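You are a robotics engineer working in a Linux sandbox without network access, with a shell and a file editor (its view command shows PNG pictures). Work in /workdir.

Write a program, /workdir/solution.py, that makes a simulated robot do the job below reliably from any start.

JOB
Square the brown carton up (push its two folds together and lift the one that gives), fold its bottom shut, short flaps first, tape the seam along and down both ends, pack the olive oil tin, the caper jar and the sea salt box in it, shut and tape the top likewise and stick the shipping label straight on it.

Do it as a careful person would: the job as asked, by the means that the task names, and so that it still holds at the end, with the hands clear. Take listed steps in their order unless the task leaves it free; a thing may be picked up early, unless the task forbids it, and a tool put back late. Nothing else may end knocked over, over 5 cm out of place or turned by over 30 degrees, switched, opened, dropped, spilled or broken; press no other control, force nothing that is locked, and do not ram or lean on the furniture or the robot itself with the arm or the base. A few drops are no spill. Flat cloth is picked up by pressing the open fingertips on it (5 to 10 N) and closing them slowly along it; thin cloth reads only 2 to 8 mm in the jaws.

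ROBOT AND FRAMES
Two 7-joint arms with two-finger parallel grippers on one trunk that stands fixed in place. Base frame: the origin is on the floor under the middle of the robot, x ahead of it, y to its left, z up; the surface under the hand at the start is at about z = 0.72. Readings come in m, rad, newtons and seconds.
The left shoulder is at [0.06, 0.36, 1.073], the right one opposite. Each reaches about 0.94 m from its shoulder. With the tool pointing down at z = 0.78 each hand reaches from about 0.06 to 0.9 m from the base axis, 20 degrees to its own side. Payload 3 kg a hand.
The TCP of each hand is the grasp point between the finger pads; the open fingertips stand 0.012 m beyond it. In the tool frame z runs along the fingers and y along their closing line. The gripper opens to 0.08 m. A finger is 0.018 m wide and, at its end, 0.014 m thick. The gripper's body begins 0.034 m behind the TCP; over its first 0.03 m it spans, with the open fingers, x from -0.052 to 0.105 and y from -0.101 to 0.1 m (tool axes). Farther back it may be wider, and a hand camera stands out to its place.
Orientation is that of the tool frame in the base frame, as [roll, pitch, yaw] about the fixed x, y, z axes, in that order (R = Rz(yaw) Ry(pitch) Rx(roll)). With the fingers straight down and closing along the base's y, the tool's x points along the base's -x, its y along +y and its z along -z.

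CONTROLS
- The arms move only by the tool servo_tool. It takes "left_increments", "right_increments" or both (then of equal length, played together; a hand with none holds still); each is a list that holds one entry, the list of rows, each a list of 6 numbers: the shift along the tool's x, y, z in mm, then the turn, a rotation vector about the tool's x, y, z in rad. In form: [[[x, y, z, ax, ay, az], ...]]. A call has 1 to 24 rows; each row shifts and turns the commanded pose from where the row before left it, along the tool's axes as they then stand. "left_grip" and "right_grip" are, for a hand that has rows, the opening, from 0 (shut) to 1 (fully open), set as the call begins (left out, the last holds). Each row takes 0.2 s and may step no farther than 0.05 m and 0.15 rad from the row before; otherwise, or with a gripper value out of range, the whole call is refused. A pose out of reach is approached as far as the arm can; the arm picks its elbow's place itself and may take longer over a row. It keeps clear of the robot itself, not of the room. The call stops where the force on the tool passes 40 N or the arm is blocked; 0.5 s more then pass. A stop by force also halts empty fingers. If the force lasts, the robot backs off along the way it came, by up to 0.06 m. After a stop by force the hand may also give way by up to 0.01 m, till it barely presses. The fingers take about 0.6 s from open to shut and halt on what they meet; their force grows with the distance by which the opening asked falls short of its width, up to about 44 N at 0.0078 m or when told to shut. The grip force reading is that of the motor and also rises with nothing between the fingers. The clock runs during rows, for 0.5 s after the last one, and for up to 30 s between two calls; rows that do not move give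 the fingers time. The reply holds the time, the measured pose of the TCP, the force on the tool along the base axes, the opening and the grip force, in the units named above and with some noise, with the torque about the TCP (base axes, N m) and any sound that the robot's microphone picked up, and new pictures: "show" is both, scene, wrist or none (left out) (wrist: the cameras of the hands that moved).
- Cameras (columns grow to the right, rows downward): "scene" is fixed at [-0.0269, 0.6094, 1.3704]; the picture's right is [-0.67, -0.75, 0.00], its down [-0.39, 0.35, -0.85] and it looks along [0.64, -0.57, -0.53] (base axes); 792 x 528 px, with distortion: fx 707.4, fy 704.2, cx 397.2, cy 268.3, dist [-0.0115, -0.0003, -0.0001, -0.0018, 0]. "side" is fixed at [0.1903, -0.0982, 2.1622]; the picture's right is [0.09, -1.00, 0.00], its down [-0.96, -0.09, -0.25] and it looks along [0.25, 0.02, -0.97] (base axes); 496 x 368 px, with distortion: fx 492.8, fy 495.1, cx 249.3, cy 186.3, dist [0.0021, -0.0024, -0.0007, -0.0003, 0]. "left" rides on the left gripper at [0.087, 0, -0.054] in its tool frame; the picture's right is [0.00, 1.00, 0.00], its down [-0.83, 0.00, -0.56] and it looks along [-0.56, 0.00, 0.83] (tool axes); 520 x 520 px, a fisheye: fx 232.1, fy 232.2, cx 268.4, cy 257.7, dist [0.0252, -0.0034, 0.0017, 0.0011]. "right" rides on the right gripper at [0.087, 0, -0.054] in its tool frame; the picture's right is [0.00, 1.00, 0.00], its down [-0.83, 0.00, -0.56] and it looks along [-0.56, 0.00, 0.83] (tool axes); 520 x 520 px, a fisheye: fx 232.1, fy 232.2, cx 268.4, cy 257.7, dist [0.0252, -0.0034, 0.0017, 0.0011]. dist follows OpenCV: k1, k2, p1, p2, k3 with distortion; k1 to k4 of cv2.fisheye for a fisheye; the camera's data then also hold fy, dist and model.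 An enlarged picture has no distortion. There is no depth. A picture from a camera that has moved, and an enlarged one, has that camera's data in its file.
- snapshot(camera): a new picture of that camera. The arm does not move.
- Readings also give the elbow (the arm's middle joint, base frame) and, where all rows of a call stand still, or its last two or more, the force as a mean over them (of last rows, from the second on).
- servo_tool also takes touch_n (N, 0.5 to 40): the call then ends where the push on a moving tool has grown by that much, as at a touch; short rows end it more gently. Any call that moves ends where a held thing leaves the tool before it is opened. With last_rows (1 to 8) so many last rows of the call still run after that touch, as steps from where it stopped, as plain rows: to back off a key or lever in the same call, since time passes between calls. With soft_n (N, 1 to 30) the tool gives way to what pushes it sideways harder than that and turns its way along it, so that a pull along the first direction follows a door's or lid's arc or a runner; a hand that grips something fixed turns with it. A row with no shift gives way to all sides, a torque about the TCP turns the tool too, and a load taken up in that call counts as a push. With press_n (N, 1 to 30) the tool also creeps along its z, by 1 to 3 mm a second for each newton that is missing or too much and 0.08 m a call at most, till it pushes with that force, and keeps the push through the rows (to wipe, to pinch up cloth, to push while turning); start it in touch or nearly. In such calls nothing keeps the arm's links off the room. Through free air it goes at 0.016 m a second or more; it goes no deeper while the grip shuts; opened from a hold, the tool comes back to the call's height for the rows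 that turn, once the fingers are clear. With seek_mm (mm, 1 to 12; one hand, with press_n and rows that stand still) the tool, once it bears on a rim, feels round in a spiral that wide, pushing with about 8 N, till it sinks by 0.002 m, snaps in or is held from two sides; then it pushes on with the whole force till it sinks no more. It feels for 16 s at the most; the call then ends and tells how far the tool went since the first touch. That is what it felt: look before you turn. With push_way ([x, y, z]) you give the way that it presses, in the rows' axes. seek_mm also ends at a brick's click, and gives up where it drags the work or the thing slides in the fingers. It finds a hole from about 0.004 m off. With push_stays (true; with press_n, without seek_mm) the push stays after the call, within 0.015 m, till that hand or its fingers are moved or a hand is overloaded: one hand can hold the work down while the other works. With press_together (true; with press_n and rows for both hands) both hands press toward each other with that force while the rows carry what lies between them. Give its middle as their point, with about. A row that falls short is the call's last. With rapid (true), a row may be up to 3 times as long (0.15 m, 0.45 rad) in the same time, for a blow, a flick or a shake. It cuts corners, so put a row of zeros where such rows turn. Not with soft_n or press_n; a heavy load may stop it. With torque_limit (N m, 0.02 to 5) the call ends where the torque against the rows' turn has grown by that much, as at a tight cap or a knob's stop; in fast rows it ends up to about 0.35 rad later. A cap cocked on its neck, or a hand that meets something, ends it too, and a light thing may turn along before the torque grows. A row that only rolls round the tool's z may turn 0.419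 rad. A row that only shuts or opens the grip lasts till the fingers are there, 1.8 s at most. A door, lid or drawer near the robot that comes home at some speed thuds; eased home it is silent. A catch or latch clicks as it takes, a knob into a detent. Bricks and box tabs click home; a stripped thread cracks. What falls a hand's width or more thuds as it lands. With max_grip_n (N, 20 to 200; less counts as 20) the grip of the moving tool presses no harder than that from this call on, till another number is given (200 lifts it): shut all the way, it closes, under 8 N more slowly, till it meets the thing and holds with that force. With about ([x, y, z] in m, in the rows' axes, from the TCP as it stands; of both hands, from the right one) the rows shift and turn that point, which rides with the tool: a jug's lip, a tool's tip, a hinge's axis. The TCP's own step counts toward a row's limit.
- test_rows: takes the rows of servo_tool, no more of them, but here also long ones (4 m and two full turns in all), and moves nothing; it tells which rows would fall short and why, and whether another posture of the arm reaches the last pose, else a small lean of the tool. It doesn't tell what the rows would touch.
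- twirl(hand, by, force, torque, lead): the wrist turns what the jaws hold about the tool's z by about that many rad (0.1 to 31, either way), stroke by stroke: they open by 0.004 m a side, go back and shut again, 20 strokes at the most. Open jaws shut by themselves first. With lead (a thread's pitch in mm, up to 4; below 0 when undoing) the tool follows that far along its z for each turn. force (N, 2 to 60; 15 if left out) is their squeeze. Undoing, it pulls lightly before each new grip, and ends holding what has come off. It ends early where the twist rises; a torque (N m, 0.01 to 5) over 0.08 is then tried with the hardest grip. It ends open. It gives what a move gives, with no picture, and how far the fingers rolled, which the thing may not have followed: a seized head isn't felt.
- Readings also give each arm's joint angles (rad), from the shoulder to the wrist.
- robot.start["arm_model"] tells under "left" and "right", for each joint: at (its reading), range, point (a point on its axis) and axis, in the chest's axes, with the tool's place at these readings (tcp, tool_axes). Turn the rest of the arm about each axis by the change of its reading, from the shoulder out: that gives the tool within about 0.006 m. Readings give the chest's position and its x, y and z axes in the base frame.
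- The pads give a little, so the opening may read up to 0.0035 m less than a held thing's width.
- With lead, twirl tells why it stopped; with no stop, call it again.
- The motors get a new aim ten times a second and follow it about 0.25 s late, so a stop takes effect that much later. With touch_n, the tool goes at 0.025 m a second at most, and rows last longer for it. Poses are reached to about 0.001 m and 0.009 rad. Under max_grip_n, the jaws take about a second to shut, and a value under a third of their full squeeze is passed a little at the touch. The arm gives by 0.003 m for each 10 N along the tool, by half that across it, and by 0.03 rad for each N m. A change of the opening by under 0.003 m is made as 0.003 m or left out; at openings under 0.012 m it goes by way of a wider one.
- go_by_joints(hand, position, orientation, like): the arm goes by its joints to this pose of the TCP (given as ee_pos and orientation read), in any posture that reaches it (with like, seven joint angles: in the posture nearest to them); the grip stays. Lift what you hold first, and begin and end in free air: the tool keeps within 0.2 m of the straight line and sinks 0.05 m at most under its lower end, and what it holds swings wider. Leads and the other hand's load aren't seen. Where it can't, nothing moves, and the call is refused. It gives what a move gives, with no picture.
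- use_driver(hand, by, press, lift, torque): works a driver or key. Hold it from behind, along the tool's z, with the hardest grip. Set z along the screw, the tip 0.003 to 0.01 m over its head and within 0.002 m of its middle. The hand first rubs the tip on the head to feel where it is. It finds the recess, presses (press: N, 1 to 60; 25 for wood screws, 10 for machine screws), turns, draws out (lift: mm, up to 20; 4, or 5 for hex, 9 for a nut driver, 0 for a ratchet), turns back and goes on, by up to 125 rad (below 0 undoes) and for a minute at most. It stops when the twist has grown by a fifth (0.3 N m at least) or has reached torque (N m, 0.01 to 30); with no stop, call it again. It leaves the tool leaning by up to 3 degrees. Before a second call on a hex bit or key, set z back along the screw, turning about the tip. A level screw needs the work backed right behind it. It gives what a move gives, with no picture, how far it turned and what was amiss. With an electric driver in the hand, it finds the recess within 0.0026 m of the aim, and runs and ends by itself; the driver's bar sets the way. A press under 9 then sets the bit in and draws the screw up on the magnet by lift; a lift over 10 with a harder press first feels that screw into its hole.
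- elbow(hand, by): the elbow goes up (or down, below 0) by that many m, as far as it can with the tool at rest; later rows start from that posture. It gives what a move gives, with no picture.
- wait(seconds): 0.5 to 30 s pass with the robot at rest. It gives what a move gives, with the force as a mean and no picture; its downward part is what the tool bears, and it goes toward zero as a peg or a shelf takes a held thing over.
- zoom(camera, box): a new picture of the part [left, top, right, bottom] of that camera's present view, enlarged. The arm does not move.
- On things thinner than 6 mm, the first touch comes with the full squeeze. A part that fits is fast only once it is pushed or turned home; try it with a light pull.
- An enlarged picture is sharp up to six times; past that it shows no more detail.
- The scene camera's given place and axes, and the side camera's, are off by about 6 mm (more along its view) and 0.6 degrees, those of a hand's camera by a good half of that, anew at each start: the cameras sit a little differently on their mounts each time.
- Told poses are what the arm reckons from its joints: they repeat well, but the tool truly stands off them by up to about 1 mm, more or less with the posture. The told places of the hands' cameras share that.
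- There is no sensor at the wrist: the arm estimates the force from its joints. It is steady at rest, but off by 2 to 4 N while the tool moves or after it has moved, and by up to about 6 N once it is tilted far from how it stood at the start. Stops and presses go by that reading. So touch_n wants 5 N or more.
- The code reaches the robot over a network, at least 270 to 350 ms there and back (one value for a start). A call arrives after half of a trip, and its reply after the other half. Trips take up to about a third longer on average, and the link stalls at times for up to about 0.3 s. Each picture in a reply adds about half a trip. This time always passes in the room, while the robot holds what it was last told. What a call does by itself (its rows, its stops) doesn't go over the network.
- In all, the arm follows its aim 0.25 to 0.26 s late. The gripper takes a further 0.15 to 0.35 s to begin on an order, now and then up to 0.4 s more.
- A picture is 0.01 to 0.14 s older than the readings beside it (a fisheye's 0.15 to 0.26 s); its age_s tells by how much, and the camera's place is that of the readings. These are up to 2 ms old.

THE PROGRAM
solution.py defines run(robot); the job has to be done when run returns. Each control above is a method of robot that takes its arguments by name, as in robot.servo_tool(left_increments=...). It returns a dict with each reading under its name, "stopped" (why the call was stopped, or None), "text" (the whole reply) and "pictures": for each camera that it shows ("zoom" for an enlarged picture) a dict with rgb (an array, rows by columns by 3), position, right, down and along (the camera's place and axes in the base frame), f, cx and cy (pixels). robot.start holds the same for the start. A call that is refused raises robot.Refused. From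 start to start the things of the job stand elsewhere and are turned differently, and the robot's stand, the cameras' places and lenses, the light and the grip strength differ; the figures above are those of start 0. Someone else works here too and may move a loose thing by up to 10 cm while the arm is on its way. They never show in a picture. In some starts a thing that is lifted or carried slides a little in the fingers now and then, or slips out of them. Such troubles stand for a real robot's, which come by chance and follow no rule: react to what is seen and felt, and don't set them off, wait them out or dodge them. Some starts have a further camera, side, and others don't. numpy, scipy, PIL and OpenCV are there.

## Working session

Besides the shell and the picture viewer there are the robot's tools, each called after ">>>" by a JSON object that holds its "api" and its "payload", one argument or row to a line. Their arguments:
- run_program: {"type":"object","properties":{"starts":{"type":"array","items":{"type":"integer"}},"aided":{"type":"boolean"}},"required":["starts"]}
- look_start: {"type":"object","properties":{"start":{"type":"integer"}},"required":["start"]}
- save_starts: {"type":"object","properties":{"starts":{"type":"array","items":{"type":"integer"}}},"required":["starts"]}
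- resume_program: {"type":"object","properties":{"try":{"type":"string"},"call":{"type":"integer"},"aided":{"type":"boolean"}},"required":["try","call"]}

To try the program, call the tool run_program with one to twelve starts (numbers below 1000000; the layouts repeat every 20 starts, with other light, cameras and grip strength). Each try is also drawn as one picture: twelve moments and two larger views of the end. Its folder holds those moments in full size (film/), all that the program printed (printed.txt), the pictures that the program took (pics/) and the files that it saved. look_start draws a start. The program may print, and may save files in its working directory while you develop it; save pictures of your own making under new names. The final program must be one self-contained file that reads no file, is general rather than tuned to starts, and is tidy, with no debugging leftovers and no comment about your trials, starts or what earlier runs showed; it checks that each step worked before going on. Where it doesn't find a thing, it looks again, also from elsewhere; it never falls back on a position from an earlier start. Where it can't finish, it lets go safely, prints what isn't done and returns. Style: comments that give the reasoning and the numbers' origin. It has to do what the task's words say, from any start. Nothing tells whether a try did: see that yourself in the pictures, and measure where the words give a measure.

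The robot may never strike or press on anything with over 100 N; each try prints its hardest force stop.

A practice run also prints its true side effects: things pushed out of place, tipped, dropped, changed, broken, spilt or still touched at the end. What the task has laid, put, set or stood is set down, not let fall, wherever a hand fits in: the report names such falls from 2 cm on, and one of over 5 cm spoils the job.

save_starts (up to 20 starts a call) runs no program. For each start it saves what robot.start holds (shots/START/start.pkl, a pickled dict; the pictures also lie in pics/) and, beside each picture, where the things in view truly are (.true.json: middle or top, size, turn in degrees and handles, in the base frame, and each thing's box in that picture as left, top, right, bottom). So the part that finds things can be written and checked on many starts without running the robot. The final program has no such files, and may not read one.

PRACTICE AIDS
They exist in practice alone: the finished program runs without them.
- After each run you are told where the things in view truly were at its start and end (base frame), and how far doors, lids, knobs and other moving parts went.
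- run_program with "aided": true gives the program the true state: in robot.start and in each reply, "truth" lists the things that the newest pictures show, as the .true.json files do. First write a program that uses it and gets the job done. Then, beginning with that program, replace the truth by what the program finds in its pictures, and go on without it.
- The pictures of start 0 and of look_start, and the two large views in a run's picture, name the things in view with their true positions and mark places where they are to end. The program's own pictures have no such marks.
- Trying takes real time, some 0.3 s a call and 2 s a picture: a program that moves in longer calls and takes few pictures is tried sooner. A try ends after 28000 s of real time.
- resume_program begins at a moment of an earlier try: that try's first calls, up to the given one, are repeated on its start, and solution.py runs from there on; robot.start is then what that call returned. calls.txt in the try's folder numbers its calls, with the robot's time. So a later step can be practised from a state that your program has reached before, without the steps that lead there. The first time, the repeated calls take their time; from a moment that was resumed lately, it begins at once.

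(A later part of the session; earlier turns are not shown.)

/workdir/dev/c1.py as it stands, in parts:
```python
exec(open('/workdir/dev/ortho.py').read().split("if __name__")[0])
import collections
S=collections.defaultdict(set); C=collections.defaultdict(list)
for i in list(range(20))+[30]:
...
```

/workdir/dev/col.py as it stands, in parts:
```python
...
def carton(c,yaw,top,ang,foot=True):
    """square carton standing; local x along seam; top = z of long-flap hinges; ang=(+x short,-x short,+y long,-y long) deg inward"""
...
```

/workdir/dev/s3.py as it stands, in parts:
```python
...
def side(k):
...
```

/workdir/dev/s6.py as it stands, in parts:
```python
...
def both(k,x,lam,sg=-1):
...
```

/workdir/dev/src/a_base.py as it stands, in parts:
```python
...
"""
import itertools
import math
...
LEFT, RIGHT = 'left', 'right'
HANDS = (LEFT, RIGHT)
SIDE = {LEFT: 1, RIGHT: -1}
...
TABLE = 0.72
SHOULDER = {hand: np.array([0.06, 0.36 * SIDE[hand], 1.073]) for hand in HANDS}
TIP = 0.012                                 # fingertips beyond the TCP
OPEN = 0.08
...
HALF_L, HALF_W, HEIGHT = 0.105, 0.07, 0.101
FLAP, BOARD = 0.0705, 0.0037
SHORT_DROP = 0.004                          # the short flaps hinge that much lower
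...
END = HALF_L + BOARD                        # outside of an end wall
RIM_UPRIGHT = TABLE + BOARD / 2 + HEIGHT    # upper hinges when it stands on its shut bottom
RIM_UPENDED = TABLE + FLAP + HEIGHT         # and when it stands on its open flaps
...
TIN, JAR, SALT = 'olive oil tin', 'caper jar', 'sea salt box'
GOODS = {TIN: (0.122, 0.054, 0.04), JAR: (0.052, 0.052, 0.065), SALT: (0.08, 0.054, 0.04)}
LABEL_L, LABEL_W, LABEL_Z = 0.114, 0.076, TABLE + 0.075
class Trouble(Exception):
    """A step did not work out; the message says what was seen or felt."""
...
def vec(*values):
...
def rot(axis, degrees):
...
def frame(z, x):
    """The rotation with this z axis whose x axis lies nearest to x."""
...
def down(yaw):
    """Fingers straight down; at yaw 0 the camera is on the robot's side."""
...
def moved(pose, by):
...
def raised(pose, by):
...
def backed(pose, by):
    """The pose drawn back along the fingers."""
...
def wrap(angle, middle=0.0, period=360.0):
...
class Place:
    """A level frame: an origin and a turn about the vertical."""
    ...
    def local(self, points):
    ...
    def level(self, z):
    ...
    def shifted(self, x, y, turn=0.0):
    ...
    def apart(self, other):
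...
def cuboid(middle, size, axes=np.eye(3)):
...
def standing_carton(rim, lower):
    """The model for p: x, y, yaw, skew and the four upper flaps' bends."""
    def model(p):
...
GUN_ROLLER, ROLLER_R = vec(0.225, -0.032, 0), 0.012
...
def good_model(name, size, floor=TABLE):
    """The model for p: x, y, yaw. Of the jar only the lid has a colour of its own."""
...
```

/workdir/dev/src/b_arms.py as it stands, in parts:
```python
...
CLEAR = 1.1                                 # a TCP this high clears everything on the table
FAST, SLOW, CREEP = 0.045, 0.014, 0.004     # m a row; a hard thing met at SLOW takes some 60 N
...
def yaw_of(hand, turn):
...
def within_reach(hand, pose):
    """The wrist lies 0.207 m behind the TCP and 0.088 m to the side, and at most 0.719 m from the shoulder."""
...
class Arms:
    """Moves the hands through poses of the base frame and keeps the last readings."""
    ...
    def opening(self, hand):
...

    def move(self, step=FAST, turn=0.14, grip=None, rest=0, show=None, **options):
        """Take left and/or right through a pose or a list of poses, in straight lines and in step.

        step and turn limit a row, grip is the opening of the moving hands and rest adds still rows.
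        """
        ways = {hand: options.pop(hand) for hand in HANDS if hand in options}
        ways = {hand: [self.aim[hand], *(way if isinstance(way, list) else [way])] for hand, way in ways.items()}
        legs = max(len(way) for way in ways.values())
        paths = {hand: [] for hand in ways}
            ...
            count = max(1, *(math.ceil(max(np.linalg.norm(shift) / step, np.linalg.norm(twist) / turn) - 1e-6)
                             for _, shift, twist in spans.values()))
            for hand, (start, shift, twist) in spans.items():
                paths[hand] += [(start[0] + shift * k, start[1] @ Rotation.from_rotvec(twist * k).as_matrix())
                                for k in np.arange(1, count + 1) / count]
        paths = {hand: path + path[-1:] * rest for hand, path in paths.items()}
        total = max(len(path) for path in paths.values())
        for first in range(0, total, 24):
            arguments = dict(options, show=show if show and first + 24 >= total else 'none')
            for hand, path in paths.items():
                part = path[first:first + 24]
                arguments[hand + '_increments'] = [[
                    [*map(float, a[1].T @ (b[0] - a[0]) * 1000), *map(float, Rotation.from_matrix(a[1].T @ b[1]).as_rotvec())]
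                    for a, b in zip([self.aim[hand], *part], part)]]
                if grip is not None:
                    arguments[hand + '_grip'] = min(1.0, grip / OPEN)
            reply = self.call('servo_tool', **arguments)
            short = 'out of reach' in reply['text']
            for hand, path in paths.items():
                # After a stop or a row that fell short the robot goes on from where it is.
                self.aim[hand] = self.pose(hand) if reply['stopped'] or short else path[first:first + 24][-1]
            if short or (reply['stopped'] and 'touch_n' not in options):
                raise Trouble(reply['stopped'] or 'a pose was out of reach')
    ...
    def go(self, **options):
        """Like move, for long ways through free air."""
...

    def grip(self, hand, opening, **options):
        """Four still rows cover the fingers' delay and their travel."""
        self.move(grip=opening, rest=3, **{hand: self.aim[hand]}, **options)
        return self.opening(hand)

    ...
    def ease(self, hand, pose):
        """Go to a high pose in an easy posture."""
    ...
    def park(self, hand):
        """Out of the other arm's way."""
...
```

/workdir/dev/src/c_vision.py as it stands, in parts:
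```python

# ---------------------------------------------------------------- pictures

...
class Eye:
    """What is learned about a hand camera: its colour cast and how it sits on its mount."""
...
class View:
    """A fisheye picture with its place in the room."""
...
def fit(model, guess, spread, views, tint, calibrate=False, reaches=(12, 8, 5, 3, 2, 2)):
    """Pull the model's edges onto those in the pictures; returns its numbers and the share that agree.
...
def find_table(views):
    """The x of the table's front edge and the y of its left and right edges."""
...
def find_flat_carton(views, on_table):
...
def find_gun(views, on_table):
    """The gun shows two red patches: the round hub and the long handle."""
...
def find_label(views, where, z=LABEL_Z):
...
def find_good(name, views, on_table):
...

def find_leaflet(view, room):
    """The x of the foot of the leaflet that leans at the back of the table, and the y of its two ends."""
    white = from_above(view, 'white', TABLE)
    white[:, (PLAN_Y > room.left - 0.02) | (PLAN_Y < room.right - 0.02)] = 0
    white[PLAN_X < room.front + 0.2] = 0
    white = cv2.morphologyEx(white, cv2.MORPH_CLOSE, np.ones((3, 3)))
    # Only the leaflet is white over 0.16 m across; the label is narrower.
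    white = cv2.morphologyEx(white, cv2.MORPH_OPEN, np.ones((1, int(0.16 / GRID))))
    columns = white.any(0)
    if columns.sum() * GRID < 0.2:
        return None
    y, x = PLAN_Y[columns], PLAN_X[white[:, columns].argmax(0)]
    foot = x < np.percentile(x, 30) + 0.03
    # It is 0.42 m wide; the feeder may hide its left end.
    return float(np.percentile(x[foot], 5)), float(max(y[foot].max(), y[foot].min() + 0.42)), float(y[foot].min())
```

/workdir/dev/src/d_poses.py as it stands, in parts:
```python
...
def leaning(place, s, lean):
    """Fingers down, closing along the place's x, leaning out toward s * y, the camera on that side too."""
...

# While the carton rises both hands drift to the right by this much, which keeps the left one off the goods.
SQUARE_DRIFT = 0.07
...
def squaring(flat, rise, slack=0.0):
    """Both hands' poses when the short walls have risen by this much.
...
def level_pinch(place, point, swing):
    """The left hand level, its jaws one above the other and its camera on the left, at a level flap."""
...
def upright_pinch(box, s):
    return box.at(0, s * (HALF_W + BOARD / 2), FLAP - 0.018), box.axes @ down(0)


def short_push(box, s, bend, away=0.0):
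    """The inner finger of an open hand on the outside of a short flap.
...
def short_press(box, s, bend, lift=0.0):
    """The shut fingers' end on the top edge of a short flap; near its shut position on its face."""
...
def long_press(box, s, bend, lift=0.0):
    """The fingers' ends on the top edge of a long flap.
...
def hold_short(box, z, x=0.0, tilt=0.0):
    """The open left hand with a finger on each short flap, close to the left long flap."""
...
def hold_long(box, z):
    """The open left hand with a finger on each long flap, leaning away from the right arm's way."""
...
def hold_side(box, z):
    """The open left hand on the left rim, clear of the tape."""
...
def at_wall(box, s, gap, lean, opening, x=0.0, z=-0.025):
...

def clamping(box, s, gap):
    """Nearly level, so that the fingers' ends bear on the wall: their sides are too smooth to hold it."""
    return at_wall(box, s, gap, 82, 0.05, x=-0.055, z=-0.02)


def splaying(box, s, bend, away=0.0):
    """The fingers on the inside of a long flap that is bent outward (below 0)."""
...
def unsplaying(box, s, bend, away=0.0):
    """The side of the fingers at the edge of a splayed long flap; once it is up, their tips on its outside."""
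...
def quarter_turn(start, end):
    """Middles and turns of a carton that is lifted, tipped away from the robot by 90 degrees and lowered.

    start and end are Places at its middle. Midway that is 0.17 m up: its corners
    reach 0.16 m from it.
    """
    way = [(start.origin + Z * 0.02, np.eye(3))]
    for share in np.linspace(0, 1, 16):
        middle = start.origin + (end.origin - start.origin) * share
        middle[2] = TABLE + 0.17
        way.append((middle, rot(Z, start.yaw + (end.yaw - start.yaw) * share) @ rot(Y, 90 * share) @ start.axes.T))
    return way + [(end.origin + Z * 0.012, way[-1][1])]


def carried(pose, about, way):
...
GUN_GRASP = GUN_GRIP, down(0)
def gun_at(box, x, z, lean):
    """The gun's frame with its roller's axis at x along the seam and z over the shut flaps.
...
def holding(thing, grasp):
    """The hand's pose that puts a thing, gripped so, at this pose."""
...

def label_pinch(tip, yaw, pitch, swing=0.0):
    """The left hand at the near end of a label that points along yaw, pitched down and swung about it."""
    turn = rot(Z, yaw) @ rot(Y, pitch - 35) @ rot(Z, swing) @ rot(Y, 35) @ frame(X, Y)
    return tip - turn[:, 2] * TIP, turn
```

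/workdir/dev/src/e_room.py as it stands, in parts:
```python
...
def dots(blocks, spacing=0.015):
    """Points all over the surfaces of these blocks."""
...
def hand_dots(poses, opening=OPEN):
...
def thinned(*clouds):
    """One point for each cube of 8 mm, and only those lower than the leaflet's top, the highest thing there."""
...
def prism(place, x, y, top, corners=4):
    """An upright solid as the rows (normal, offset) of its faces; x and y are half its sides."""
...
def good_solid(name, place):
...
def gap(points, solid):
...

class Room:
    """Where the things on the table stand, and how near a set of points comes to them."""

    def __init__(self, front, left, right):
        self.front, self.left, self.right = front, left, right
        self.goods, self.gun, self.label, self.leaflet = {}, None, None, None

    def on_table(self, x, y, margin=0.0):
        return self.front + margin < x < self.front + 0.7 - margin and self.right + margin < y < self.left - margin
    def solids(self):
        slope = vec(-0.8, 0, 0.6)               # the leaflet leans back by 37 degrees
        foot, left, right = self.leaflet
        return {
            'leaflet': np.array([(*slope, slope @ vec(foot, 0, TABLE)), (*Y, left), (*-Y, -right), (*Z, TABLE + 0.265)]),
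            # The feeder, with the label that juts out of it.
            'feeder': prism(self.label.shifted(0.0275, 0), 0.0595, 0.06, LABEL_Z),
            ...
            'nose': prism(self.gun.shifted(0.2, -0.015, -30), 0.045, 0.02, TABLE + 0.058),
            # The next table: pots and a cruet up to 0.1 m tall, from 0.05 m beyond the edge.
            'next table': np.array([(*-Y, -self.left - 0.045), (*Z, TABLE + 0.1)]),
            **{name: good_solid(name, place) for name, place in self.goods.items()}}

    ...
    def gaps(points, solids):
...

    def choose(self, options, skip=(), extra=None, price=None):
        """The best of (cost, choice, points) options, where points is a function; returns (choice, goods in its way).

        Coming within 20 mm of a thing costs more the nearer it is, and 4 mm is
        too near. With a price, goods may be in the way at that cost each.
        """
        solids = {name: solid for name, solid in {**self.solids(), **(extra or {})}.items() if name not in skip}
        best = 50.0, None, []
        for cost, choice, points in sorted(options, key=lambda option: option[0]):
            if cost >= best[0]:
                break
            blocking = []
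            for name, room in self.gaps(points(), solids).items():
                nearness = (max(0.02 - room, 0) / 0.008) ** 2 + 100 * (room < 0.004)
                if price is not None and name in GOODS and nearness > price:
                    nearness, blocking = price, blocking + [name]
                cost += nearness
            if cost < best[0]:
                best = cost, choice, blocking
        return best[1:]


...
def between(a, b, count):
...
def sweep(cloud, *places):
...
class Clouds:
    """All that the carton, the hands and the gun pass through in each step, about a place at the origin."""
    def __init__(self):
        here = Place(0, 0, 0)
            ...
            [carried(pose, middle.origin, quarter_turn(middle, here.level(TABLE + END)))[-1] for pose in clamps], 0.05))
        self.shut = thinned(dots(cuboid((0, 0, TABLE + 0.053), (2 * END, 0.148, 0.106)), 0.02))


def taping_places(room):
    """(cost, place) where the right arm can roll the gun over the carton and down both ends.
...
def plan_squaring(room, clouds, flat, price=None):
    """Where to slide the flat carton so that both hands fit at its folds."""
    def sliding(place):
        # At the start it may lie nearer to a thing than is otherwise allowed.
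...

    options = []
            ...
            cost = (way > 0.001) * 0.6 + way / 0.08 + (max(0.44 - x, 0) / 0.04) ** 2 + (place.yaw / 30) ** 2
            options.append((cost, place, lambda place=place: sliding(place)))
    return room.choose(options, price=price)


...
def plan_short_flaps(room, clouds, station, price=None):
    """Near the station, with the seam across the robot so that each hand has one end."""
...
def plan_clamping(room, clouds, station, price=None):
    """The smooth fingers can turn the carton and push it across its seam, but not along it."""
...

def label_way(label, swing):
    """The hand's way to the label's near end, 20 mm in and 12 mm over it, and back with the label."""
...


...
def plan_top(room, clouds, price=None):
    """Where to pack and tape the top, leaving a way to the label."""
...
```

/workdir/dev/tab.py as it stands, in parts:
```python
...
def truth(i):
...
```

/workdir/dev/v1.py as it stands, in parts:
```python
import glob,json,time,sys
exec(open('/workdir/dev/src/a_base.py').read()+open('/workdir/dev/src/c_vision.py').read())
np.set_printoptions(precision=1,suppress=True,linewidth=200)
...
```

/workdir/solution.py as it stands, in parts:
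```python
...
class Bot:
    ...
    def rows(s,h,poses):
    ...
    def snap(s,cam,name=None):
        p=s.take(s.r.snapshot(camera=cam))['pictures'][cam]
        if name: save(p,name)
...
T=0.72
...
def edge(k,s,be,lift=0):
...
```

```bash
cd /workdir/dev/src; python3 - <<'E'
import re
def sub(f,a,b,n=1):
    s=open(f).read(); assert a in s,(f,a); open(f,'w').write(s.replace(a,b) if n==0 else s.replace(a,b,n))
# ---- arms
sub('b_arms.py','''            for hand, path in paths.items():
                part = path[first:first + 24]
                arguments[hand + '_increments'] = [[
                    [*map(float, a[1].T @ (b[0] - a[0]) * 1000), *map(float, Rotation.from_matrix(a[1].T @ b[1]).as_rotvec())]
                    for a, b in zip([self.aim[hand], *part], part)]]
''','''            for hand, path in paths.items():
                arguments[hand + '_increments'] = self.rows(hand, path[first:first + 24])
''')
sub('b_arms.py','''    def move(self, step=FAST''','''    def rows(self, hand, poses):
        return [[[*map(float, a[1].T @ (b[0] - a[0]) * 1000), *map(float, Rotation.from_matrix(a[1].T @ b[1]).as_rotvec())]
                 for a, b in zip([self.aim[hand], *poses], poses)]]

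    def can(self, hand, poses):
        """Whether the arm would get through these poses, 24 at most."""
        return 'fall short' not in self.call('test_rows', **{hand + '_increments': self.rows(hand, poses)})['text']

    def move(self, step=FAST''')
sub('b_arms.py','''    def grip(self, hand, opening, **options):''','''    def both(self, poses, values, **options):
        """Move the left hand through poses(1, value) and the right through poses(-1, value)."""
        return self.move(**{hand: [poses(SIDE[hand], value) for value in values] for hand in HANDS}, **options)

    def grip(self, hand, opening, **options):''')
sub('b_arms.py',"arguments = dict(options, show=show if show and first + 24 >= total else 'none')","arguments = dict(options)")
sub('b_arms.py',"rest=0, show=None, **options","rest=0, **options")
# ---- poses
sub('d_poses.py',"box.axes @ down(0)\n","box.axes @ down(180)\n")
sub('d_poses.py','''# While the carton rises''','''def vantage(point, azimuth, out=0.12, up=0.236, lean=18):
    """A hand whose camera looks at the point from that side, over its own fingers."""
    place = Place(*point[:2], azimuth, point[2])
    return place.at(out, 0, up), place.axes @ rot(Y, lean) @ frame(-Z, X)


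def sliding(flat, s, aside, swing, z=0.0):
    """An open hand on the flat carton; 2.5 mm into its surface, which is higher on the right, make 6 N."""
    point = flat.at(0, s * 0.115 - HALF_W + aside, TIP + (0.007 if s > 0 else 0.01) + z)
    return point, rot(Z, swing) @ leaning(flat, s, 0)


# While the carton rises''')
sub('d_poses.py','''    start and end are Places at its middle. Midway that is 0.17 m up: its corners
    reach 0.16 m from it.
''','''    start and end are Places at its middle. Midway that is 0.22 m up: its corners
    hang 0.135 m under it and have to pass over the label feeder.
''')
sub('d_poses.py',"middle[2] = TABLE + 0.17","middle[2] = TABLE + 0.22")
s=open('d_poses.py').read(); s=s[:s.index('def label_pinch')]+'''def top_grip(place, z, lean):
    """The fingertips at the height z over a place, closing across its x, the camera toward +x."""
    turn = place.axes @ rot(Y, lean) @ frame(-Z, X)
    return place.level(z).origin - turn[:, 2] * TIP, turn


def label_pinch(place, x, y, z, pitch=35):
    """The left hand's fingertips at a point of the place, pointing along its x and pitched down."""
    turn = place.axes @ rot(Y, pitch) @ frame(X, Y)
    return place.at(x, y, z) - turn[:, 2] * TIP, turn


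def label_way(label):
    """The hand's way to the label's near end, and back with the label.

    Pinched 20 mm in at a pitch of 35 degrees, its end bends up by 12 mm.
    """
    def at(x, z):
        return label_pinch(label, x - LABEL_L / 2 + 0.02, 0, z + 0.012)
    return ([at(-0.04, 0.03), at(-0.04, -0.006), at(-0.004, -0.006), at(0, 0)],
            [at(-0.01, 0.004), at(-0.03, 0.015), at(-0.06, 0.04), at(-0.08, 0.13)])
'''; open('d_poses.py','w').write(s)
# ---- room
sub('e_room.py','''            # The next table: pots and a cruet up to 0.1 m tall, from 0.05 m beyond the edge.
            'next table': np.array([(*-Y, -self.left - 0.045), (*Z, TABLE + 0.1)]),
''','''            # On the next table low lids lie from 0.055 m beyond the edge on, and tall pots from 0.125 m.
            'lids': np.array([(*-Y, -self.left - 0.055), (*Z, TABLE + 0.026)]),
            'pots': np.array([(*-Y, -self.left - 0.125), (*Z, TABLE + 0.1)]),
''')
sub('e_room.py','''returns (choice, goods in its way).

        Coming within 20 mm of a thing costs more the nearer it is, and 4 mm is
        too near. With a price, goods may be in the way at that cost each.
        """
        solids = {name: solid for name, solid in {**self.solids(), **(extra or {})}.items() if name not in skip}
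        best = 50.0, None, []
        for cost, choice, points in sorted(options, key=lambda option: option[0]):
            if cost >= best[0]:
                break
            blocking = []
            for name, room in self.gaps(points(), solids).items():
                nearness = (max(0.02 - room, 0) / 0.008) ** 2 + 100 * (room < 0.004)
                if price is not None and name in GOODS and nearness > price:
                    nearness, blocking = price, blocking + [name]
                cost += nearness
            if cost < best[0]:
                best = cost, choice, blocking
        return best[1:]
''','''returns a Plan.

        Coming within 20 mm of a thing costs more the nearer it is, and 4 mm is
        too near. Goods may be in the way at a price, since they can be set aside.
        """
        solids = {name: solid for name, solid in {**self.solids(), **(extra or {})}.items() if name not in skip}
        least, best = 50.0, Plan(None, [], None)
        for cost, choice, points in sorted(options, key=lambda option: option[0]):
            if cost >= least:
                break
            points, blocking = points(), []
            for name, room in self.gaps(points, solids).items():
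                nearness = (max(0.02 - room, 0) / 0.008) ** 2 + 100 * (room < 0.004)
                if name in GOODS and nearness > price:
                    nearness, blocking = price, blocking + [name]
                cost += nearness
            if cost < least:
                least, best = cost, Plan(choice, blocking, points)
        return best
''')
sub('e_room.py',"skip=(), extra=None, price=None):","skip=(), extra=None, price=2.5):")
sub('e_room.py',"class Room:","# What to do, the goods that are in its way, and the points that it passes through.\nPlan = collections.namedtuple('Plan', 'choice blocking points')\n\n\nclass Room:")
sub('a_base.py',"import itertools","import collections\nimport itertools")
sub('e_room.py',", price=None):","):",0)
sub('e_room.py',", price=price)",")",0)
sub('e_room.py',"def sliding(place):","def passing(place):"); sub('e_room.py',"lambda place=place: sliding(place)","lambda place=place: passing(place)")
sub('e_room.py',"def plan_bottom(room, clouds):",'''def plan_sliding(room, flat, goal):
    """Where on the flat carton, and turned how, the two hands clear the things beside it."""
    def passing(aside, swings):
        return hand_dots([sliding(place, s, aside, swing) for place in between(flat, goal, 4) for s, swing in zip((1, -1), swings)])
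    swings = (0, 45, -45, 90, -90)
    return room.choose([(abs(aside) * 20 + (abs(left) + abs(right)) / 200, (aside, left, right),
                         lambda aside=aside, left=left, right=right: passing(aside, (left, right)))
                        for aside in (0, 0.025, -0.025) for left in swings for right in swings])


def plan_bottom(room, clouds):''')
s=open('e_room.py').read(); s=s[:s.index('def label_way')]+'''def plan_top(room, clouds):
    return room.choose([(cost, place, sweep(clouds.top, place)) for cost, place in taping_places(room)])


def plan_labelling(room, clouds, box):
    """Where to push the shut carton so that the hand gets past it to the label."""
    fetching = hand_dots(sum(label_way(room.label), []), 0.04)
    options = []
    for yaw, aside in itertools.product(box.yaw + vec(0, -15, 15, -30, -45), np.arange(-0.2, 0.201, 0.01)):
        place = Place(*box.origin[:2], yaw, RIM_UPRIGHT).shifted(0, aside)
        room_left = gap(fetching, prism(place, END, HALF_W + BOARD, RIM_UPRIGHT + BOARD))
        if room_left > 0.012 and room.on_table(*place.origin[:2], 0.08):
            way = abs(aside) + abs(yaw - box.yaw) * 0.003
            if way < 0.001:
                return Plan(box, [], None)
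            turned = Place(*box.origin[:2], yaw)
            options.append((way / 0.08 + max(0.03 - room_left, 0) / 0.01, place,
                            sweep(clouds.nudging, *between(box, turned, 3), *between(turned, place, 4)[1:])))
    return room.choose(options)


# How each good is taken and laid in. The hand's body is wider than the carton, so
# the fingertips stop 0.06 m over its floor. The tin is therefore held at one end,
# picked with a lean and laid in without, so that its far end touches down first.
# The jar stands at the near end, where the hand has to lean away from the short
# flap, and the salt box lies on the tin.
Packing = collections.namedtuple('Packing', 'behind depth pick_lean put_lean x z force')
PACKING = {TIN: Packing(0.048, 0.015, -14, 0, -0.008, TABLE + 0.062, 30),
           JAR: Packing(0, 0.015, 16, 16, -0.072, TABLE + 0.069, 25),
           SALT: Packing(0.012, 0.02, 0, 0, -0.002, TABLE + 0.069, 20)}


def good_grip(name, place, turn, lean, packing):
    """The hand at a good, its camera turned so far from the good's x; at the middle unless it is for packing."""
    behind = PACKING[name].behind if packing else 0
    return top_grip(place.shifted(0, 0, turn).shifted(-behind, 0), TABLE + GOODS[name][2] - PACKING[name].depth, lean)


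def reaching(pose):
    """The cost and the points of the left hand's coming down to this pose."""
    if not (within_reach(LEFT, pose) and within_reach(LEFT, raised(pose, 0.1))):
        return None
    return abs(yaw_of(LEFT, pose[1]) + 110) / 150, lambda: hand_dots([pose, raised(pose, 0.03), raised(pose, 0.06)], 0.074)


def plan_pick(room, name, carton, packing):
    """The (turn, lean) with which to take a good; carton is the solid to keep off."""
    options = []
    for turn in range(0, 360, 15 if name == JAR else 180):
        for lean in [PACKING[name].pick_lean] if packing else (0, 15, -15, 28, -28):
            way = reaching(good_grip(name, room.goods[name], turn, lean, packing))
            if way:
                options.append((way[0] + abs(lean) / 30, (turn, lean), way[1]))
    return room.choose(options, skip=(name,), extra={'carton': carton}, price=6 if packing else math.inf)


def plan_parking(room, name, grip, carton, needed, wanted):
    """Where to set a good down: off the needed points, if possible off the wanted ones, and where it can be packed from."""
    start = room.goods[name]
    body = dots(cuboid((0, 0, TABLE + 0.03), (*vec(*GOODS[name][:2]) + 0.03, 0.06)))
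    needed, wanted = (points[points[:, 2] < TABLE + 0.1] for points in (needed, wanted))
    options = []
    for x, y, turn in itertools.product(np.arange(room.front + 0.04, 0.76, 0.02), np.arange(-0.2, room.left - 0.03, 0.02),
                                        range(-90, 91, 30)):
        place = Place(x, y, start.yaw + turn)
        solid = good_solid(name, place)
        put = reaching(good_grip(name, place, *grip, False))
        if (put and all(room.on_table(*place.at(end * GOODS[name][0] / 2, 0)[:2], 0.015) for end in (1, -1))
                and reaching(good_grip(name, place, grip[0], PACKING[name].pick_lean, True)) and gap(needed, solid) > 0.025):
            cost = place.apart(start) / 0.25 + put[0] + min(max(0.025 - gap(wanted, solid), 0) / 0.01, 4)
            options.append((cost, place, lambda place=place, put=put: np.vstack([put[1](), sweep(body, place)()])))
    return room.choose(options, skip=(name,), extra={'carton': carton}, price=math.inf)
'''; open('e_room.py','w').write(s)
sub('e_room.py',"        self.shut = thinned(dots(cuboid((0, 0, TABLE + 0.053), (2 * END, 0.148, 0.106)), 0.02))",
"        self.nudging = thinned(dots(cuboid((0, 0, TABLE + 0.053), (2 * END, 0.148, 0.106)), 0.02),\n                               hand_dots([nudging(upright, s, room) for s in (1, -1) for room in (0, 0.02)]))")
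sub('d_poses.py','''def clamping(''','''def nudging(box, s, gap):
    return at_wall(box, s, gap, 30 if box.origin[2] > RIM_UPRIGHT + 0.01 else 15, OPEN)


def clamping(''')
E
cat > /workdir/dev/src/f_job.py <<'E'

# ---------------------------------------------------------------- the job

# The ways that the carton stands: its model, the height of its Place, and how far
# the numbers of its shape (rise, or skew and bends) may be from what is expected.
Posture = collections.namedtuple('Posture', 'model z spread')
POSTURES = {'lying': Posture(lying_carton, TABLE, (8,)),
            'upended': Posture(standing_carton(RIM_UPENDED, 0), RIM_UPENDED, (6, 15, 10, 15, 10)),
            'on end': Posture(carton_on_end, TABLE + END, (4, 4, 4, 4)),
            'upright': Posture(standing_carton(RIM_UPRIGHT, 90), RIM_UPRIGHT, (2, 15, 10, 15, 10))}


class Job:
    def __init__(self, robot):
        self.arms, self.clouds, self.eyes = Arms(robot), Clouds(), {}
        self.room = self.posture = self.box = self.shape = self.station = self.wanted = None

    # ------------------------------------------------------------ looking

    def view(self, hand):
        picture = self.arms.call('snapshot', camera=hand)['pictures'][hand]
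        if hand not in self.eyes:
            self.eyes[hand] = Eye(picture['rgb'])
        return View(picture, self.eyes[hand])

    def views_round(self, point, hands=HANDS):
        """Pictures of a point from the left and from the right."""
        self.arms.rise(*hands)
        for hand in hands:
            self.arms.ease(hand, vantage(point, 35 + 90 * SIDE[hand]))
        return [self.view(hand) for hand in hands]

    def expect(self, posture, place, shape):
        self.posture, self.box, self.shape = posture, place.level(POSTURES[posture].z), vec(*shape)

    def carton_blocks(self):
        return POSTURES[self.posture].model(vec(*self.box.numbers, *self.shape))

    def carton_solid(self):
        blocks = self.carton_blocks()
        corners = self.box.local(np.vstack([blocks[:, 0] + blocks[:, 1:].transpose(0, 2, 1) @ pick
                                            for pick in itertools.product((0, 1), repeat=3)]))
        low, high = corners.min(0), corners.max(0)
        return prism(self.box.shifted(*(low + high)[:2] / 2), *(high - low)[:2] / 2, self.box.origin[2] + high[2])

    def see_carton(self, hands=HANDS):
        posture = POSTURES[self.posture]
        blocks = self.carton_blocks()
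        middle = (blocks[:, 0] + blocks[:, 1:].sum(1) / 2).mean(0)
        views = self.views_round(vec(*middle[:2], np.clip(blocks[:, 0, 2].max(), TABLE + 0.05, RIM_UPENDED)), hands)
        numbers, agree = self.locate(posture, vec(*self.box.numbers, *self.shape), views)
        if agree < 0.4:
            raise Trouble('the carton is not as expected')
        self.expect(self.posture, Place(*numbers[:3]), numbers[3:])

    def locate(self, posture, guess, views):
        return fit(posture.model, guess, (0.02, 0.02, 5, *posture.spread), views, 'card', reaches=(16, 12, 8, 5, 3, 2, 2))

    def survey(self):
        arms = self.arms
        arms.go(left=(vec(0.55, 0.1, 1.2), down(0)), right=(vec(0.55, -0.4, 1.2), down(0)), grip=OPEN, rest=1)
        wide = [self.view(hand) for hand in HANDS]
        self.room = room = Room(*find_table(wide))
        flat = find_flat_carton(wide[:1], room.on_table) or find_flat_carton(wide[1:], room.on_table)
        if not flat:
            raise Trouble('the flat carton is nowhere to be seen')
        # Seen with the hands turned in several ways, the carton tells how the cameras sit on them.
        near = self.views_round(flat.at(0, -HALF_W, 0.05))
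        numbers, _ = fit(lying_carton, vec(*flat.numbers, 2), (0.02, 0.02, 5, 0.1), wide + near, 'card', calibrate=True)
        self.expect('lying', Place(*numbers[:3]), numbers[3:])
        room.gun = find_gun(wide, room.on_table)
        room.label = find_label(wide, room.on_table)
        room.leaflet = find_leaflet(wide[1], room)
        for name in GOODS:
            room.goods[name] = find_good(name, wide[:1], room.on_table)
        bottom = plan_bottom(room, self.clouds)
        self.station = bottom.choice
        self.wanted = np.vstack([bottom.points, plan_top(room, self.clouds).points,
                                 plan_short_flaps(room, self.clouds, self.station).points,
                                 plan_clamping(room, self.clouds, self.station).points])

    # ------------------------------------------------------------ the goods

    def cleared(self, planner, *arguments):
        """The planner's choice, with the goods that are in its way set aside."""
        plan = planner(self.room, *arguments)
        if plan.choice is None:
            raise Trouble(f'there is no room ({planner.__name__})')
        for name in plan.blocking:
            self.set_aside(name, plan.points)
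        return plan.choice

    def take(self, name, packing):
        """Grip a good and lift it clear; returns the (turn, lean) of the grip."""
        arms, room = self.arms, self.room
        arms.park(RIGHT)
        place = room.goods[name]
        bearing = math.degrees(math.atan2(*(SHOULDER[LEFT] - place.origin)[1::-1]))
        arms.ease(LEFT, vantage(place.origin, bearing, out=0.06, up=0.24, lean=0))
        room.goods[name] = find_good(name, [self.view(LEFT)], room.on_table)
        grip = self.cleared(plan_pick, name, self.carton_solid(), packing)
        pose = good_grip(name, room.goods[name], *grip, packing)
        arms.go(left=[raised(pose, 0.2), raised(pose, 0.1)], grip=0.074, rest=1)
        room.goods[name] = refit_good(name, room.goods[name], self.view(LEFT))
        pose = good_grip(name, room.goods[name], *grip, packing)
        arms.move(left=raised(pose, 0.04))
        arms.move(left=pose, step=0.01)
        if abs(arms.grip(LEFT, 0, max_grip_n=PACKING[name].force) - GOODS[name][1]) > 0.006:
            raise Trouble(f'the {name} is not between the fingers')
        arms.move(left=raised(pose, 0.03), step=0.01)
        return grip

    def put(self, name, pose, height):
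        """Carry a good over at that height and set it down."""
        arms = self.arms
        arms.move(left=raised(arms.aim[LEFT], height - arms.aim[LEFT][0][2]), step=0.03)
        arms.go(left=raised(pose, height - pose[0][2]), step=0.03, turn=0.1)
        if arms.opening(LEFT) < GOODS[name][1] - 0.01:
            raise Trouble(f'the {name} slipped out of the fingers')
        arms.move(left=raised(pose, 0.04), step=0.02)
        arms.move(left=pose, step=CREEP, rest=1)
        arms.grip(LEFT, GOODS[name][1] + 0.007, max_grip_n=200)
        arms.move(left=raised(pose, 0.04), step=0.01)
        arms.rise(LEFT)

    def set_aside(self, name, needed):
        grip = self.take(name, False)
        spot = plan_parking(self.room, name, grip, self.carton_solid(), needed, self.wanted).choice
        if spot is None:
            raise Trouble(f'there is no room for the {name}')
        self.put(name, raised(good_grip(name, spot, *grip, False), 0.001), TABLE + 0.2)
        self.room.goods[name] = spot

    def pack(self, name):
        if plan_pick(self.room, name, self.carton_solid(), True).choice is None:
            self.set_aside(name, dots(self.carton_blocks()))
        turn, _ = self.take(name, True)
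        packing = PACKING[name]
        # A tin that goes in spout first is longer by the spout on that side.
        x = packing.x - 0.012 * (name == TIN and turn == 0)
        self.put(name, top_grip(self.box.shifted(x, 0), packing.z, packing.put_lean), 1.0)
        del self.room.goods[name]
        self.see_carton()

    # ------------------------------------------------------------ squaring and turning

    def slide_flat(self):
        arms = self.arms
        for _ in range(4):
            goal = self.cleared(plan_squaring, self.clouds, self.box)
            flat = self.box
            if goal.apart(flat) < 0.001 and abs(goal.yaw - flat.yaw) < 1:
                return
            aside, *swings = self.cleared(plan_sliding, flat, goal)

            def hands(s, at):
                return sliding(at[0], s, aside, swings[s < 0], at[1])
            arms.go(left=hands(1, (flat, 0.2)), right=hands(-1, (flat, 0.2)), grip=OPEN)
            arms.both(hands, [(flat, 0.02)])
            arms.both(hands, [(flat, 0)], step=CREEP, rest=1)
            arms.both(hands, [(place, 0) for place in between(flat, goal, 5)[1:]], step=0.01, turn=0.05, rest=1)
            arms.both(hands, [(goal, 0.02)], step=0.01)
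            self.box = goal
            self.see_carton()

    def square(self):
        arms, flat = self.arms, self.box

        def hands(s, at):
            return squaring(flat, *at)[s < 0]
        arms.go(left=raised(hands(1, (2, 0.021)), 0.12), right=raised(hands(-1, (2, 0.021)), 0.12), grip=0.05)
        arms.both(lambda s, z: raised(hands(s, (2, 0.021)), z), [0.03])
        arms.both(hands, [(2, 0.021)], step=0.007)
        arms.both(hands, [(2, 0)], step=0.002, rest=2)
        # The creases spring back by half, so the walls go to 122 degrees to rest at about 60.
        arms.both(hands, [(rise, 0) for rise in (*range(3, 10), *range(10, 63, 2), *range(65, 123, 3), *range(119, 61, -3))])
        arms.move(left=moved(arms.aim[LEFT], flat.y * 0.02 + Z * 0.01),
                  right=moved(arms.aim[RIGHT], -flat.y * 0.03 - Z * 0.005), step=CREEP)
        arms.move(left=moved(arms.aim[LEFT], flat.y * 0.02 + Z * 0.15), right=moved(arms.aim[RIGHT], -flat.y * 0.03 + Z * 0.08))
        self.expect('lying', flat.shifted(0, -SQUARE_DRIFT), [59])
        self.see_carton()
        if self.shape[0] < 45:
            raise Trouble('the carton did not rise')

    def tip_over(self, middle, point, end):
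        """Pinch the level flap at point and swing the carton under the hand, from middle to end."""
        arms = self.arms
        arms.park(RIGHT)
        arms.ease(LEFT, (vec(*point[:2], CLEAR) + vec(-0.03, 0.05, 0), down(-90)))
        way = quarter_turn(middle, end)
        for swing in (-20, -35, -8, -50):
            pinch = level_pinch(middle, point, swing)
            before = moved(pinch, -middle.x * 0.045)
            approach = [(before[0] + Z * 0.15 - middle.x * 0.02, rot(middle.y, 40) @ pinch[1]), before]
            if arms.can(LEFT, [*approach, pinch, *carried(pinch, middle.origin, way)]):
                break
        arms.go(left=approach, grip=0.04)
        arms.move(left=pinch, step=SLOW)
        if not 0.0015 < arms.grip(LEFT, 0) < 0.008:
            raise Trouble('the flap is not between the fingers')
        arms.move(left=carried(pinch, middle.origin, way), step=0.018, turn=0.1)
        arms.move(left=raised(arms.aim[LEFT], -0.011), step=0.003, rest=1)
        arms.grip(LEFT, 0.03)
        arms.move(left=raised(arms.aim[LEFT], 0.05), step=0.02)

    def upend(self):
        goal = self.cleared(plan_short_flaps, self.clouds, self.station)
        flat, rise = self.box, math.radians(self.shape[0])
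        lean = vec(0, -math.cos(rise), math.sin(rise)) * HALF_W
        middle = flat.shifted(0, lean[1]).level(TABLE + BOARD + lean[2])
        point = flat.at(*(2 * lean + vec(0.021 - HEIGHT / 2 - FLAP, 0.017, 1.5 * BOARD)))
        self.tip_over(middle, point, goal.shifted(0, 0, -90).level(RIM_UPENDED - HEIGHT / 2))
        self.expect('upended', goal, [90 - self.shape[0], 0, 0, 0, 0])
        self.see_carton()

    def nudge(self, goal):
        """Turn the carton on the spot and push it across its seam, between the fingers of both hands."""
        arms, box = self.arms, self.box
        goal = goal.level(box.origin[2])
        turned = Place(*box.origin[:2], goal.yaw, box.origin[2])
        arms.go(left=raised(nudging(box, 1, 0.04), 0.12), right=raised(nudging(box, -1, 0.04), 0.12), grip=OPEN)
        arms.both(lambda s, gap: nudging(box, s, gap), [0.02], step=0.02)
        arms.both(lambda s, gap: nudging(box, s, gap), [0.001], step=CREEP)
        arms.both(lambda s, place: nudging(place, s, 0), between(box, turned, 12) + [goal], step=0.01, rest=1)
        arms.both(lambda s, gap: nudging(goal, s, gap), [0.02], step=0.01)
        self.box = goal
        self.see_carton()

    def lay_on_end(self):
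        arms = self.arms
        self.nudge(self.cleared(plan_clamping, self.clouds, self.box))
        goal = self.cleared(plan_on_end, self.clouds, self.box)
        box = self.box
        arms.go(left=raised(clamping(box, 1, 0.04), 0.12), right=raised(clamping(box, -1, 0.04), 0.12), grip=0.05)
        arms.both(lambda s, gap: clamping(box, s, gap), [0.02], step=0.025)
        # 5 mm into each wall make 8 N, which hold the empty carton.
        arms.both(lambda s, gap: clamping(box, s, gap), [-0.005], step=0.003, rest=2)
        middle = box.level(RIM_UPENDED - HEIGHT / 2)
        way = quarter_turn(middle, goal.level(TABLE + END))
        arms.move(**{hand: carried(arms.aim[hand], middle.origin, way) for hand in HANDS}, step=0.014, turn=0.09)
        arms.move(**{hand: raised(arms.aim[hand], -0.012) for hand in HANDS}, step=0.003, rest=1)
        arms.move(**{hand: [moved(arms.aim[hand], goal.y * SIDE[hand] * 0.025),
                            moved(arms.aim[hand], goal.y * SIDE[hand] * 0.06 + Z * 0.15)] for hand in HANDS}, step=0.025)
        self.expect('on end', goal, [0, 0, 0, 0])
        self.see_carton()

    def stand_up(self):
        goal = self.cleared(plan_top, self.clouds)
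        point = self.box.at(0.016 - HEIGHT / 2 + SHORT_DROP - FLAP, 0, HALF_L + BOARD / 2)
        self.tip_over(self.box, point, goal.shifted(0, 0, 3).level(TABLE + BOARD + HEIGHT / 2))
        self.expect('upright', goal, [0, 0, 0, 0, 0])
        self.see_carton()

    # ------------------------------------------------------------ flaps

    def fold_bottom_short(self):
        arms, box = self.arms, self.box

        def hands(s, at):
            return short_push(box, s, *at)
        arms.go(left=raised(hands(1, (0, 0.04)), 0.12), right=raised(hands(-1, (0, 0.04)), 0.12), grip=OPEN)
        arms.both(hands, [(0, 0.03)], step=0.03)
        arms.both(hands, [(0, 0)], step=0.005)
        # A crease keeps 55 % of its bend, so they go to 150 degrees to rest nearly level.
        arms.both(hands, [(bend, 0) for bend in (*range(3, 31, 3), *range(35, 151, 5))], rest=2)
        arms.both(hands, [(bend, 0.002) for bend in range(145, 49, -8)])
        self.expect('upended', box, [0, 82, 0, 82, 0])
        self.see_carton()
        if min(self.shape[1], self.shape[3]) < 45 or abs(self.shape[0]) > 10:
            raise Trouble('the short flaps did not fold')

    def shift_to_station(self):
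        arms = self.arms
        goal = self.cleared(plan_bottom, self.clouds).level(RIM_UPENDED)
        pinch = upright_pinch(self.box, 1)
        arms.park(RIGHT)
        arms.go(left=raised(pinch, 0.1), grip=0.04)
        arms.move(left=pinch, step=SLOW)
        if not 0.0015 < arms.grip(LEFT, 0) < 0.008:
            raise Trouble('the flap is not between the fingers')
        arms.move(left=raised(upright_pinch(goal, 1), 0.001), step=0.015, turn=0.08, rest=1)
        arms.grip(LEFT, 0.04)
        self.box = goal
        self.see_carton()

    def splay(self):
        """Bend the long flaps outward, out of the way of the hand that packs."""
        arms, box = self.arms, self.box

        def hands(s, at):
            return splaying(box, s, *at)
        arms.go(left=raised(hands(1, (0, 0)), 0.1), right=raised(hands(-1, (0, 0)), 0.1), grip=0.06)
        arms.both(lambda s, z: raised(hands(s, (0, 0.018)), z), [0.04], step=0.02)
        arms.both(hands, [(0, 0.018), *((bend, 0) for bend in (*range(0, -31, -3), *range(-35, -141, -5)))], step=0.005, rest=2)
        arms.both(hands, [(bend, 0.003) for bend in range(-140, -59, 8)], step=0.02)
        self.expect('upright', box, [0, 0, -77, 0, -77])
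        self.see_carton()
        if max(self.shape[2], self.shape[4]) > -60:
            raise Trouble('the long flaps did not stay out')

    def unsplay(self):
        arms, box = self.arms, self.box
        start = min(self.shape[2], self.shape[4])

        def hands(s, at):
            return unsplaying(box, s, *at)
        arms.go(left=raised(hands(1, (start, 0.015)), 0.15), right=raised(hands(-1, (start, 0.015)), 0.15), grip=0.06)
        arms.both(lambda s, z: raised(hands(s, (start, 0.015)), z), [0.04])
        arms.both(hands, [(start, 0.015)], step=0.008)
        # They spring back by 25 degrees.
        arms.both(hands, [(bend, 0) for bend in (*np.arange(start, 23, 4), 24)], step=0.005, rest=2)
        arms.both(hands, [(bend, 0) for bend in range(24, -25, -8)])
        self.expect('upright', box, [0, 0, -2, 0, -2])
        self.see_carton()

    def fold_top_short(self):
        arms, box = self.arms, self.box
        arms.park(RIGHT)
        # The near flap can go deep, over the jar; the far one meets the salt box soon after 100 degrees.
        for s, deepest in ((-1, 112), (1, 101)):
            arms.go(left=short_press(box, s, 0, 0.08), grip=0)
            arms.move(left=short_press(box, s, 0, 0.015), step=0.02)
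            arms.move(left=short_press(box, s, 0), step=0.003)
            arms.move(left=[short_press(box, s, bend) for bend in (*range(2, 41, 2), *range(43, deepest + 1, 3))], rest=2)
            arms.move(left=[*(short_press(box, s, bend, 0.003) for bend in range(deepest, 45, -8)), short_press(box, s, 45, 0.1)])
        self.expect('upright', box, [0, 52, -2, 58, -2])
        self.see_carton()

    def fold_long(self):
        """Shut the long flaps over the short ones; ends with the left hand holding both down."""
        arms, box = self.arms, self.box
        bends = range(2, 39, 2)
        arms.go(right=moved(long_press(box, -1, 0, 0.1), -box.y * 0.14), grip=0.06)
        # The long flaps jam on short ones that are not level, so the left hand holds those down at first.
        arms.go(left=hold_short(box, 0.12, 0.01, 18), grip=OPEN)
        arms.move(left=hold_short(box, 0.055, 0.01, 18), step=0.02)
        arms.move(left=[hold_short(box, 0.006, 0.008, 18), hold_short(box, 0.004, -0.005, 18), hold_short(box, 0, -0.005, 5),
                        hold_short(box, -0.006)], step=0.005, turn=0.05)
        arms.move(right=[moved(long_press(box, -1, 0, 0.02), -box.y * 0.05), long_press(box, -1, 0, 0.015)])
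        arms.move(right=[long_press(box, -1, bend) for bend in (0, *bends)], step=0.003)
        arms.move(left=[hold_short(box, 0.07), moved(hold_short(box, 0.12), box.y * 0.04)], step=0.02)
        arms.move(left=long_press(box, 1, 0, 0.012), grip=0.06)
        arms.move(left=[long_press(box, 1, bend) for bend in (0, *bends)], step=0.003)
        arms.both(lambda s, bend: long_press(box, s, bend), range(41, 93, 3), rest=2)
        # The right hand keeps its flap, and with it the short ones, down while the left takes both over.
        arms.move(right=moved(long_press(box, -1, 92), box.axes @ vec(0.045, -0.012, 0)), step=0.008)
        arms.move(left=[*(long_press(box, 1, bend, 0.004) for bend in range(85, 34, -8)),
                        moved(long_press(box, 1, 35, 0.03), box.y * 0.03)])
        hold = hold_long(box, -0.008)
        arms.go(left=backed(hold, 0.12), grip=OPEN)
        arms.move(left=backed(hold, 0.03), step=0.01)
        arms.move(left=hold, step=CREEP, rest=2)
        arms.move(right=[backed(arms.aim[RIGHT], 0.05), raised(backed(arms.aim[RIGHT], 0.08), 0.12)], step=0.02)
        self.expect(self.posture, box, [0, 90, 90, 90, 90])
        self.see_carton([RIGHT])

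    # ------------------------------------------------------------ tape and label

    def take_gun(self):
        arms, room = self.arms, self.room
        arms.ease(RIGHT, vantage(room.gun.at(0.06, 0), room.gun.yaw + 180, out=0.02, up=0.22, lean=0))
        room.gun = find_gun([self.view(RIGHT)], room.on_table)
        pose = holding((room.gun.origin, room.gun.axes), GUN_GRASP)
        arms.go(right=raised(pose, 0.06), grip=0.05)
        arms.move(right=pose, step=SLOW)
        if abs(arms.grip(RIGHT, 0) - 0.022) > 0.004:
            raise Trouble('the tape gun is not between the fingers')
        arms.move(right=raised(pose, 0.04), step=0.01)
        arms.move(right=raised(pose, 0.36), step=0.03)

    def put_gun(self):
        arms, gun = self.arms, self.room.gun
        pose = holding((gun.origin, gun.axes), GUN_GRASP)
        arms.go(right=raised(pose, 0.36), step=0.03, turn=0.1)
        arms.move(right=raised(pose, 0.025), step=0.03)
        arms.move(right=raised(pose, 0.001), step=CREEP, rest=1)
        arms.grip(RIGHT, 0.05)
        arms.rise(RIGHT)

    def roll_tape(self):
        """One strip: up the far end, along the seam and down the near end."""
        arms, box, r = self.arms, self.box, ROLLER_R

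        def gun(x, z, lean):
            return holding(gun_at(box, x, z, lean), GUN_GRASP)
        arms.go(right=[moved(gun(0.06, 0.11, -10), -box.y * 0.1), gun(END + 0.02, 0.08, -15), gun(END + 0.03, 0.02, -25)],
                step=0.03, turn=0.1)
        arms.move(right=gun(END + r + 0.012, -0.03, -25), step=0.02)
        # The long gun gives: 9 mm into the wall and 4 mm into the top make the 5 N that stick the tape.
        arms.move(right=gun(END + r - 0.009, -0.03, -25), step=0.003, rest=2)
        arms.heard = ''
        corner = [gun(END + (r - 0.008) * math.cos(a), (r - 0.004) * math.sin(a), -25 + 10 * math.sin(a))
                  for a in np.linspace(0, math.pi / 2, 6)]
        arms.move(right=[gun(END + r - 0.009, 0, -25), *corner, gun(0.05, r - 0.004, -10)], step=0.005, rest=2)
        if 'rip' not in arms.heard:
            raise Trouble('the tape did not come off the roll')
        # The first 55 mm of tape hold the flaps, so the left hand can make way.
        arms.move(left=hold_long(box, 0.04), step=0.01)
        arms.go(left=[moved(hold_long(box, 0.08), box.y * 0.15), moved(hold_side(box, 0.08), box.y * 0.1), hold_side(box, 0.015)])
        arms.move(left=hold_side(box, -0.008), step=0.003, rest=2)
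        arms.move(right=[gun(-0.04, r - 0.004, 15), gun(0.01 - END, r - 0.004, 30)], step=0.008)
        # On the near end the gun leans far over, or its blade would meet the tape.
        arms.move(right=[gun(-END - r / 2, r - 0.005, 40), gun(-END - r - 0.004, 0.002, 54), gun(-END - r - 0.004, -0.006, 54),
                         gun(-END - r + 0.006, -0.008, 54), gun(-END - r + 0.006, -0.052, 54)], step=0.0035, rest=2)
        arms.heard = ''
        for lean in (44, 40, 36):
            arms.move(right=gun(-END - r + 0.005, -0.052, lean), turn=0.03, rest=2)
            if 'snap' in arms.heard:
                break
        arms.move(right=gun(-END - 0.03, -0.052, lean), step=CREEP)
        arms.move(right=[gun(-END - 0.04, 0.05, 30), moved(gun(-END, 0.08, 0), -box.y * 0.2)], step=0.03, turn=0.1)
        arms.move(left=hold_side(box, 0.05), step=0.02)

    def tape(self):
        self.take_gun()
        self.roll_tape()
        self.arms.park(LEFT)
        self.put_gun()
        self.see_carton()

    def stick_label(self):
        arms, room = self.arms, self.room
        goal = self.cleared(plan_labelling, self.clouds, self.box)
        if goal is not self.box:
            self.nudge(goal)
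        box = self.box
        arms.park(RIGHT)
        arms.ease(LEFT, vantage(room.label.origin, 150, out=0.08, up=0.18, lean=0))
        room.label = find_label([self.view(LEFT)], room.on_table)
        fetch, pull = label_way(room.label)
        arms.go(left=[raised(fetch[0], 0.15), fetch[0]], grip=0.04)
        arms.move(left=fetch[1], step=0.01)
        arms.move(left=fetch[2:], step=0.005, rest=1)
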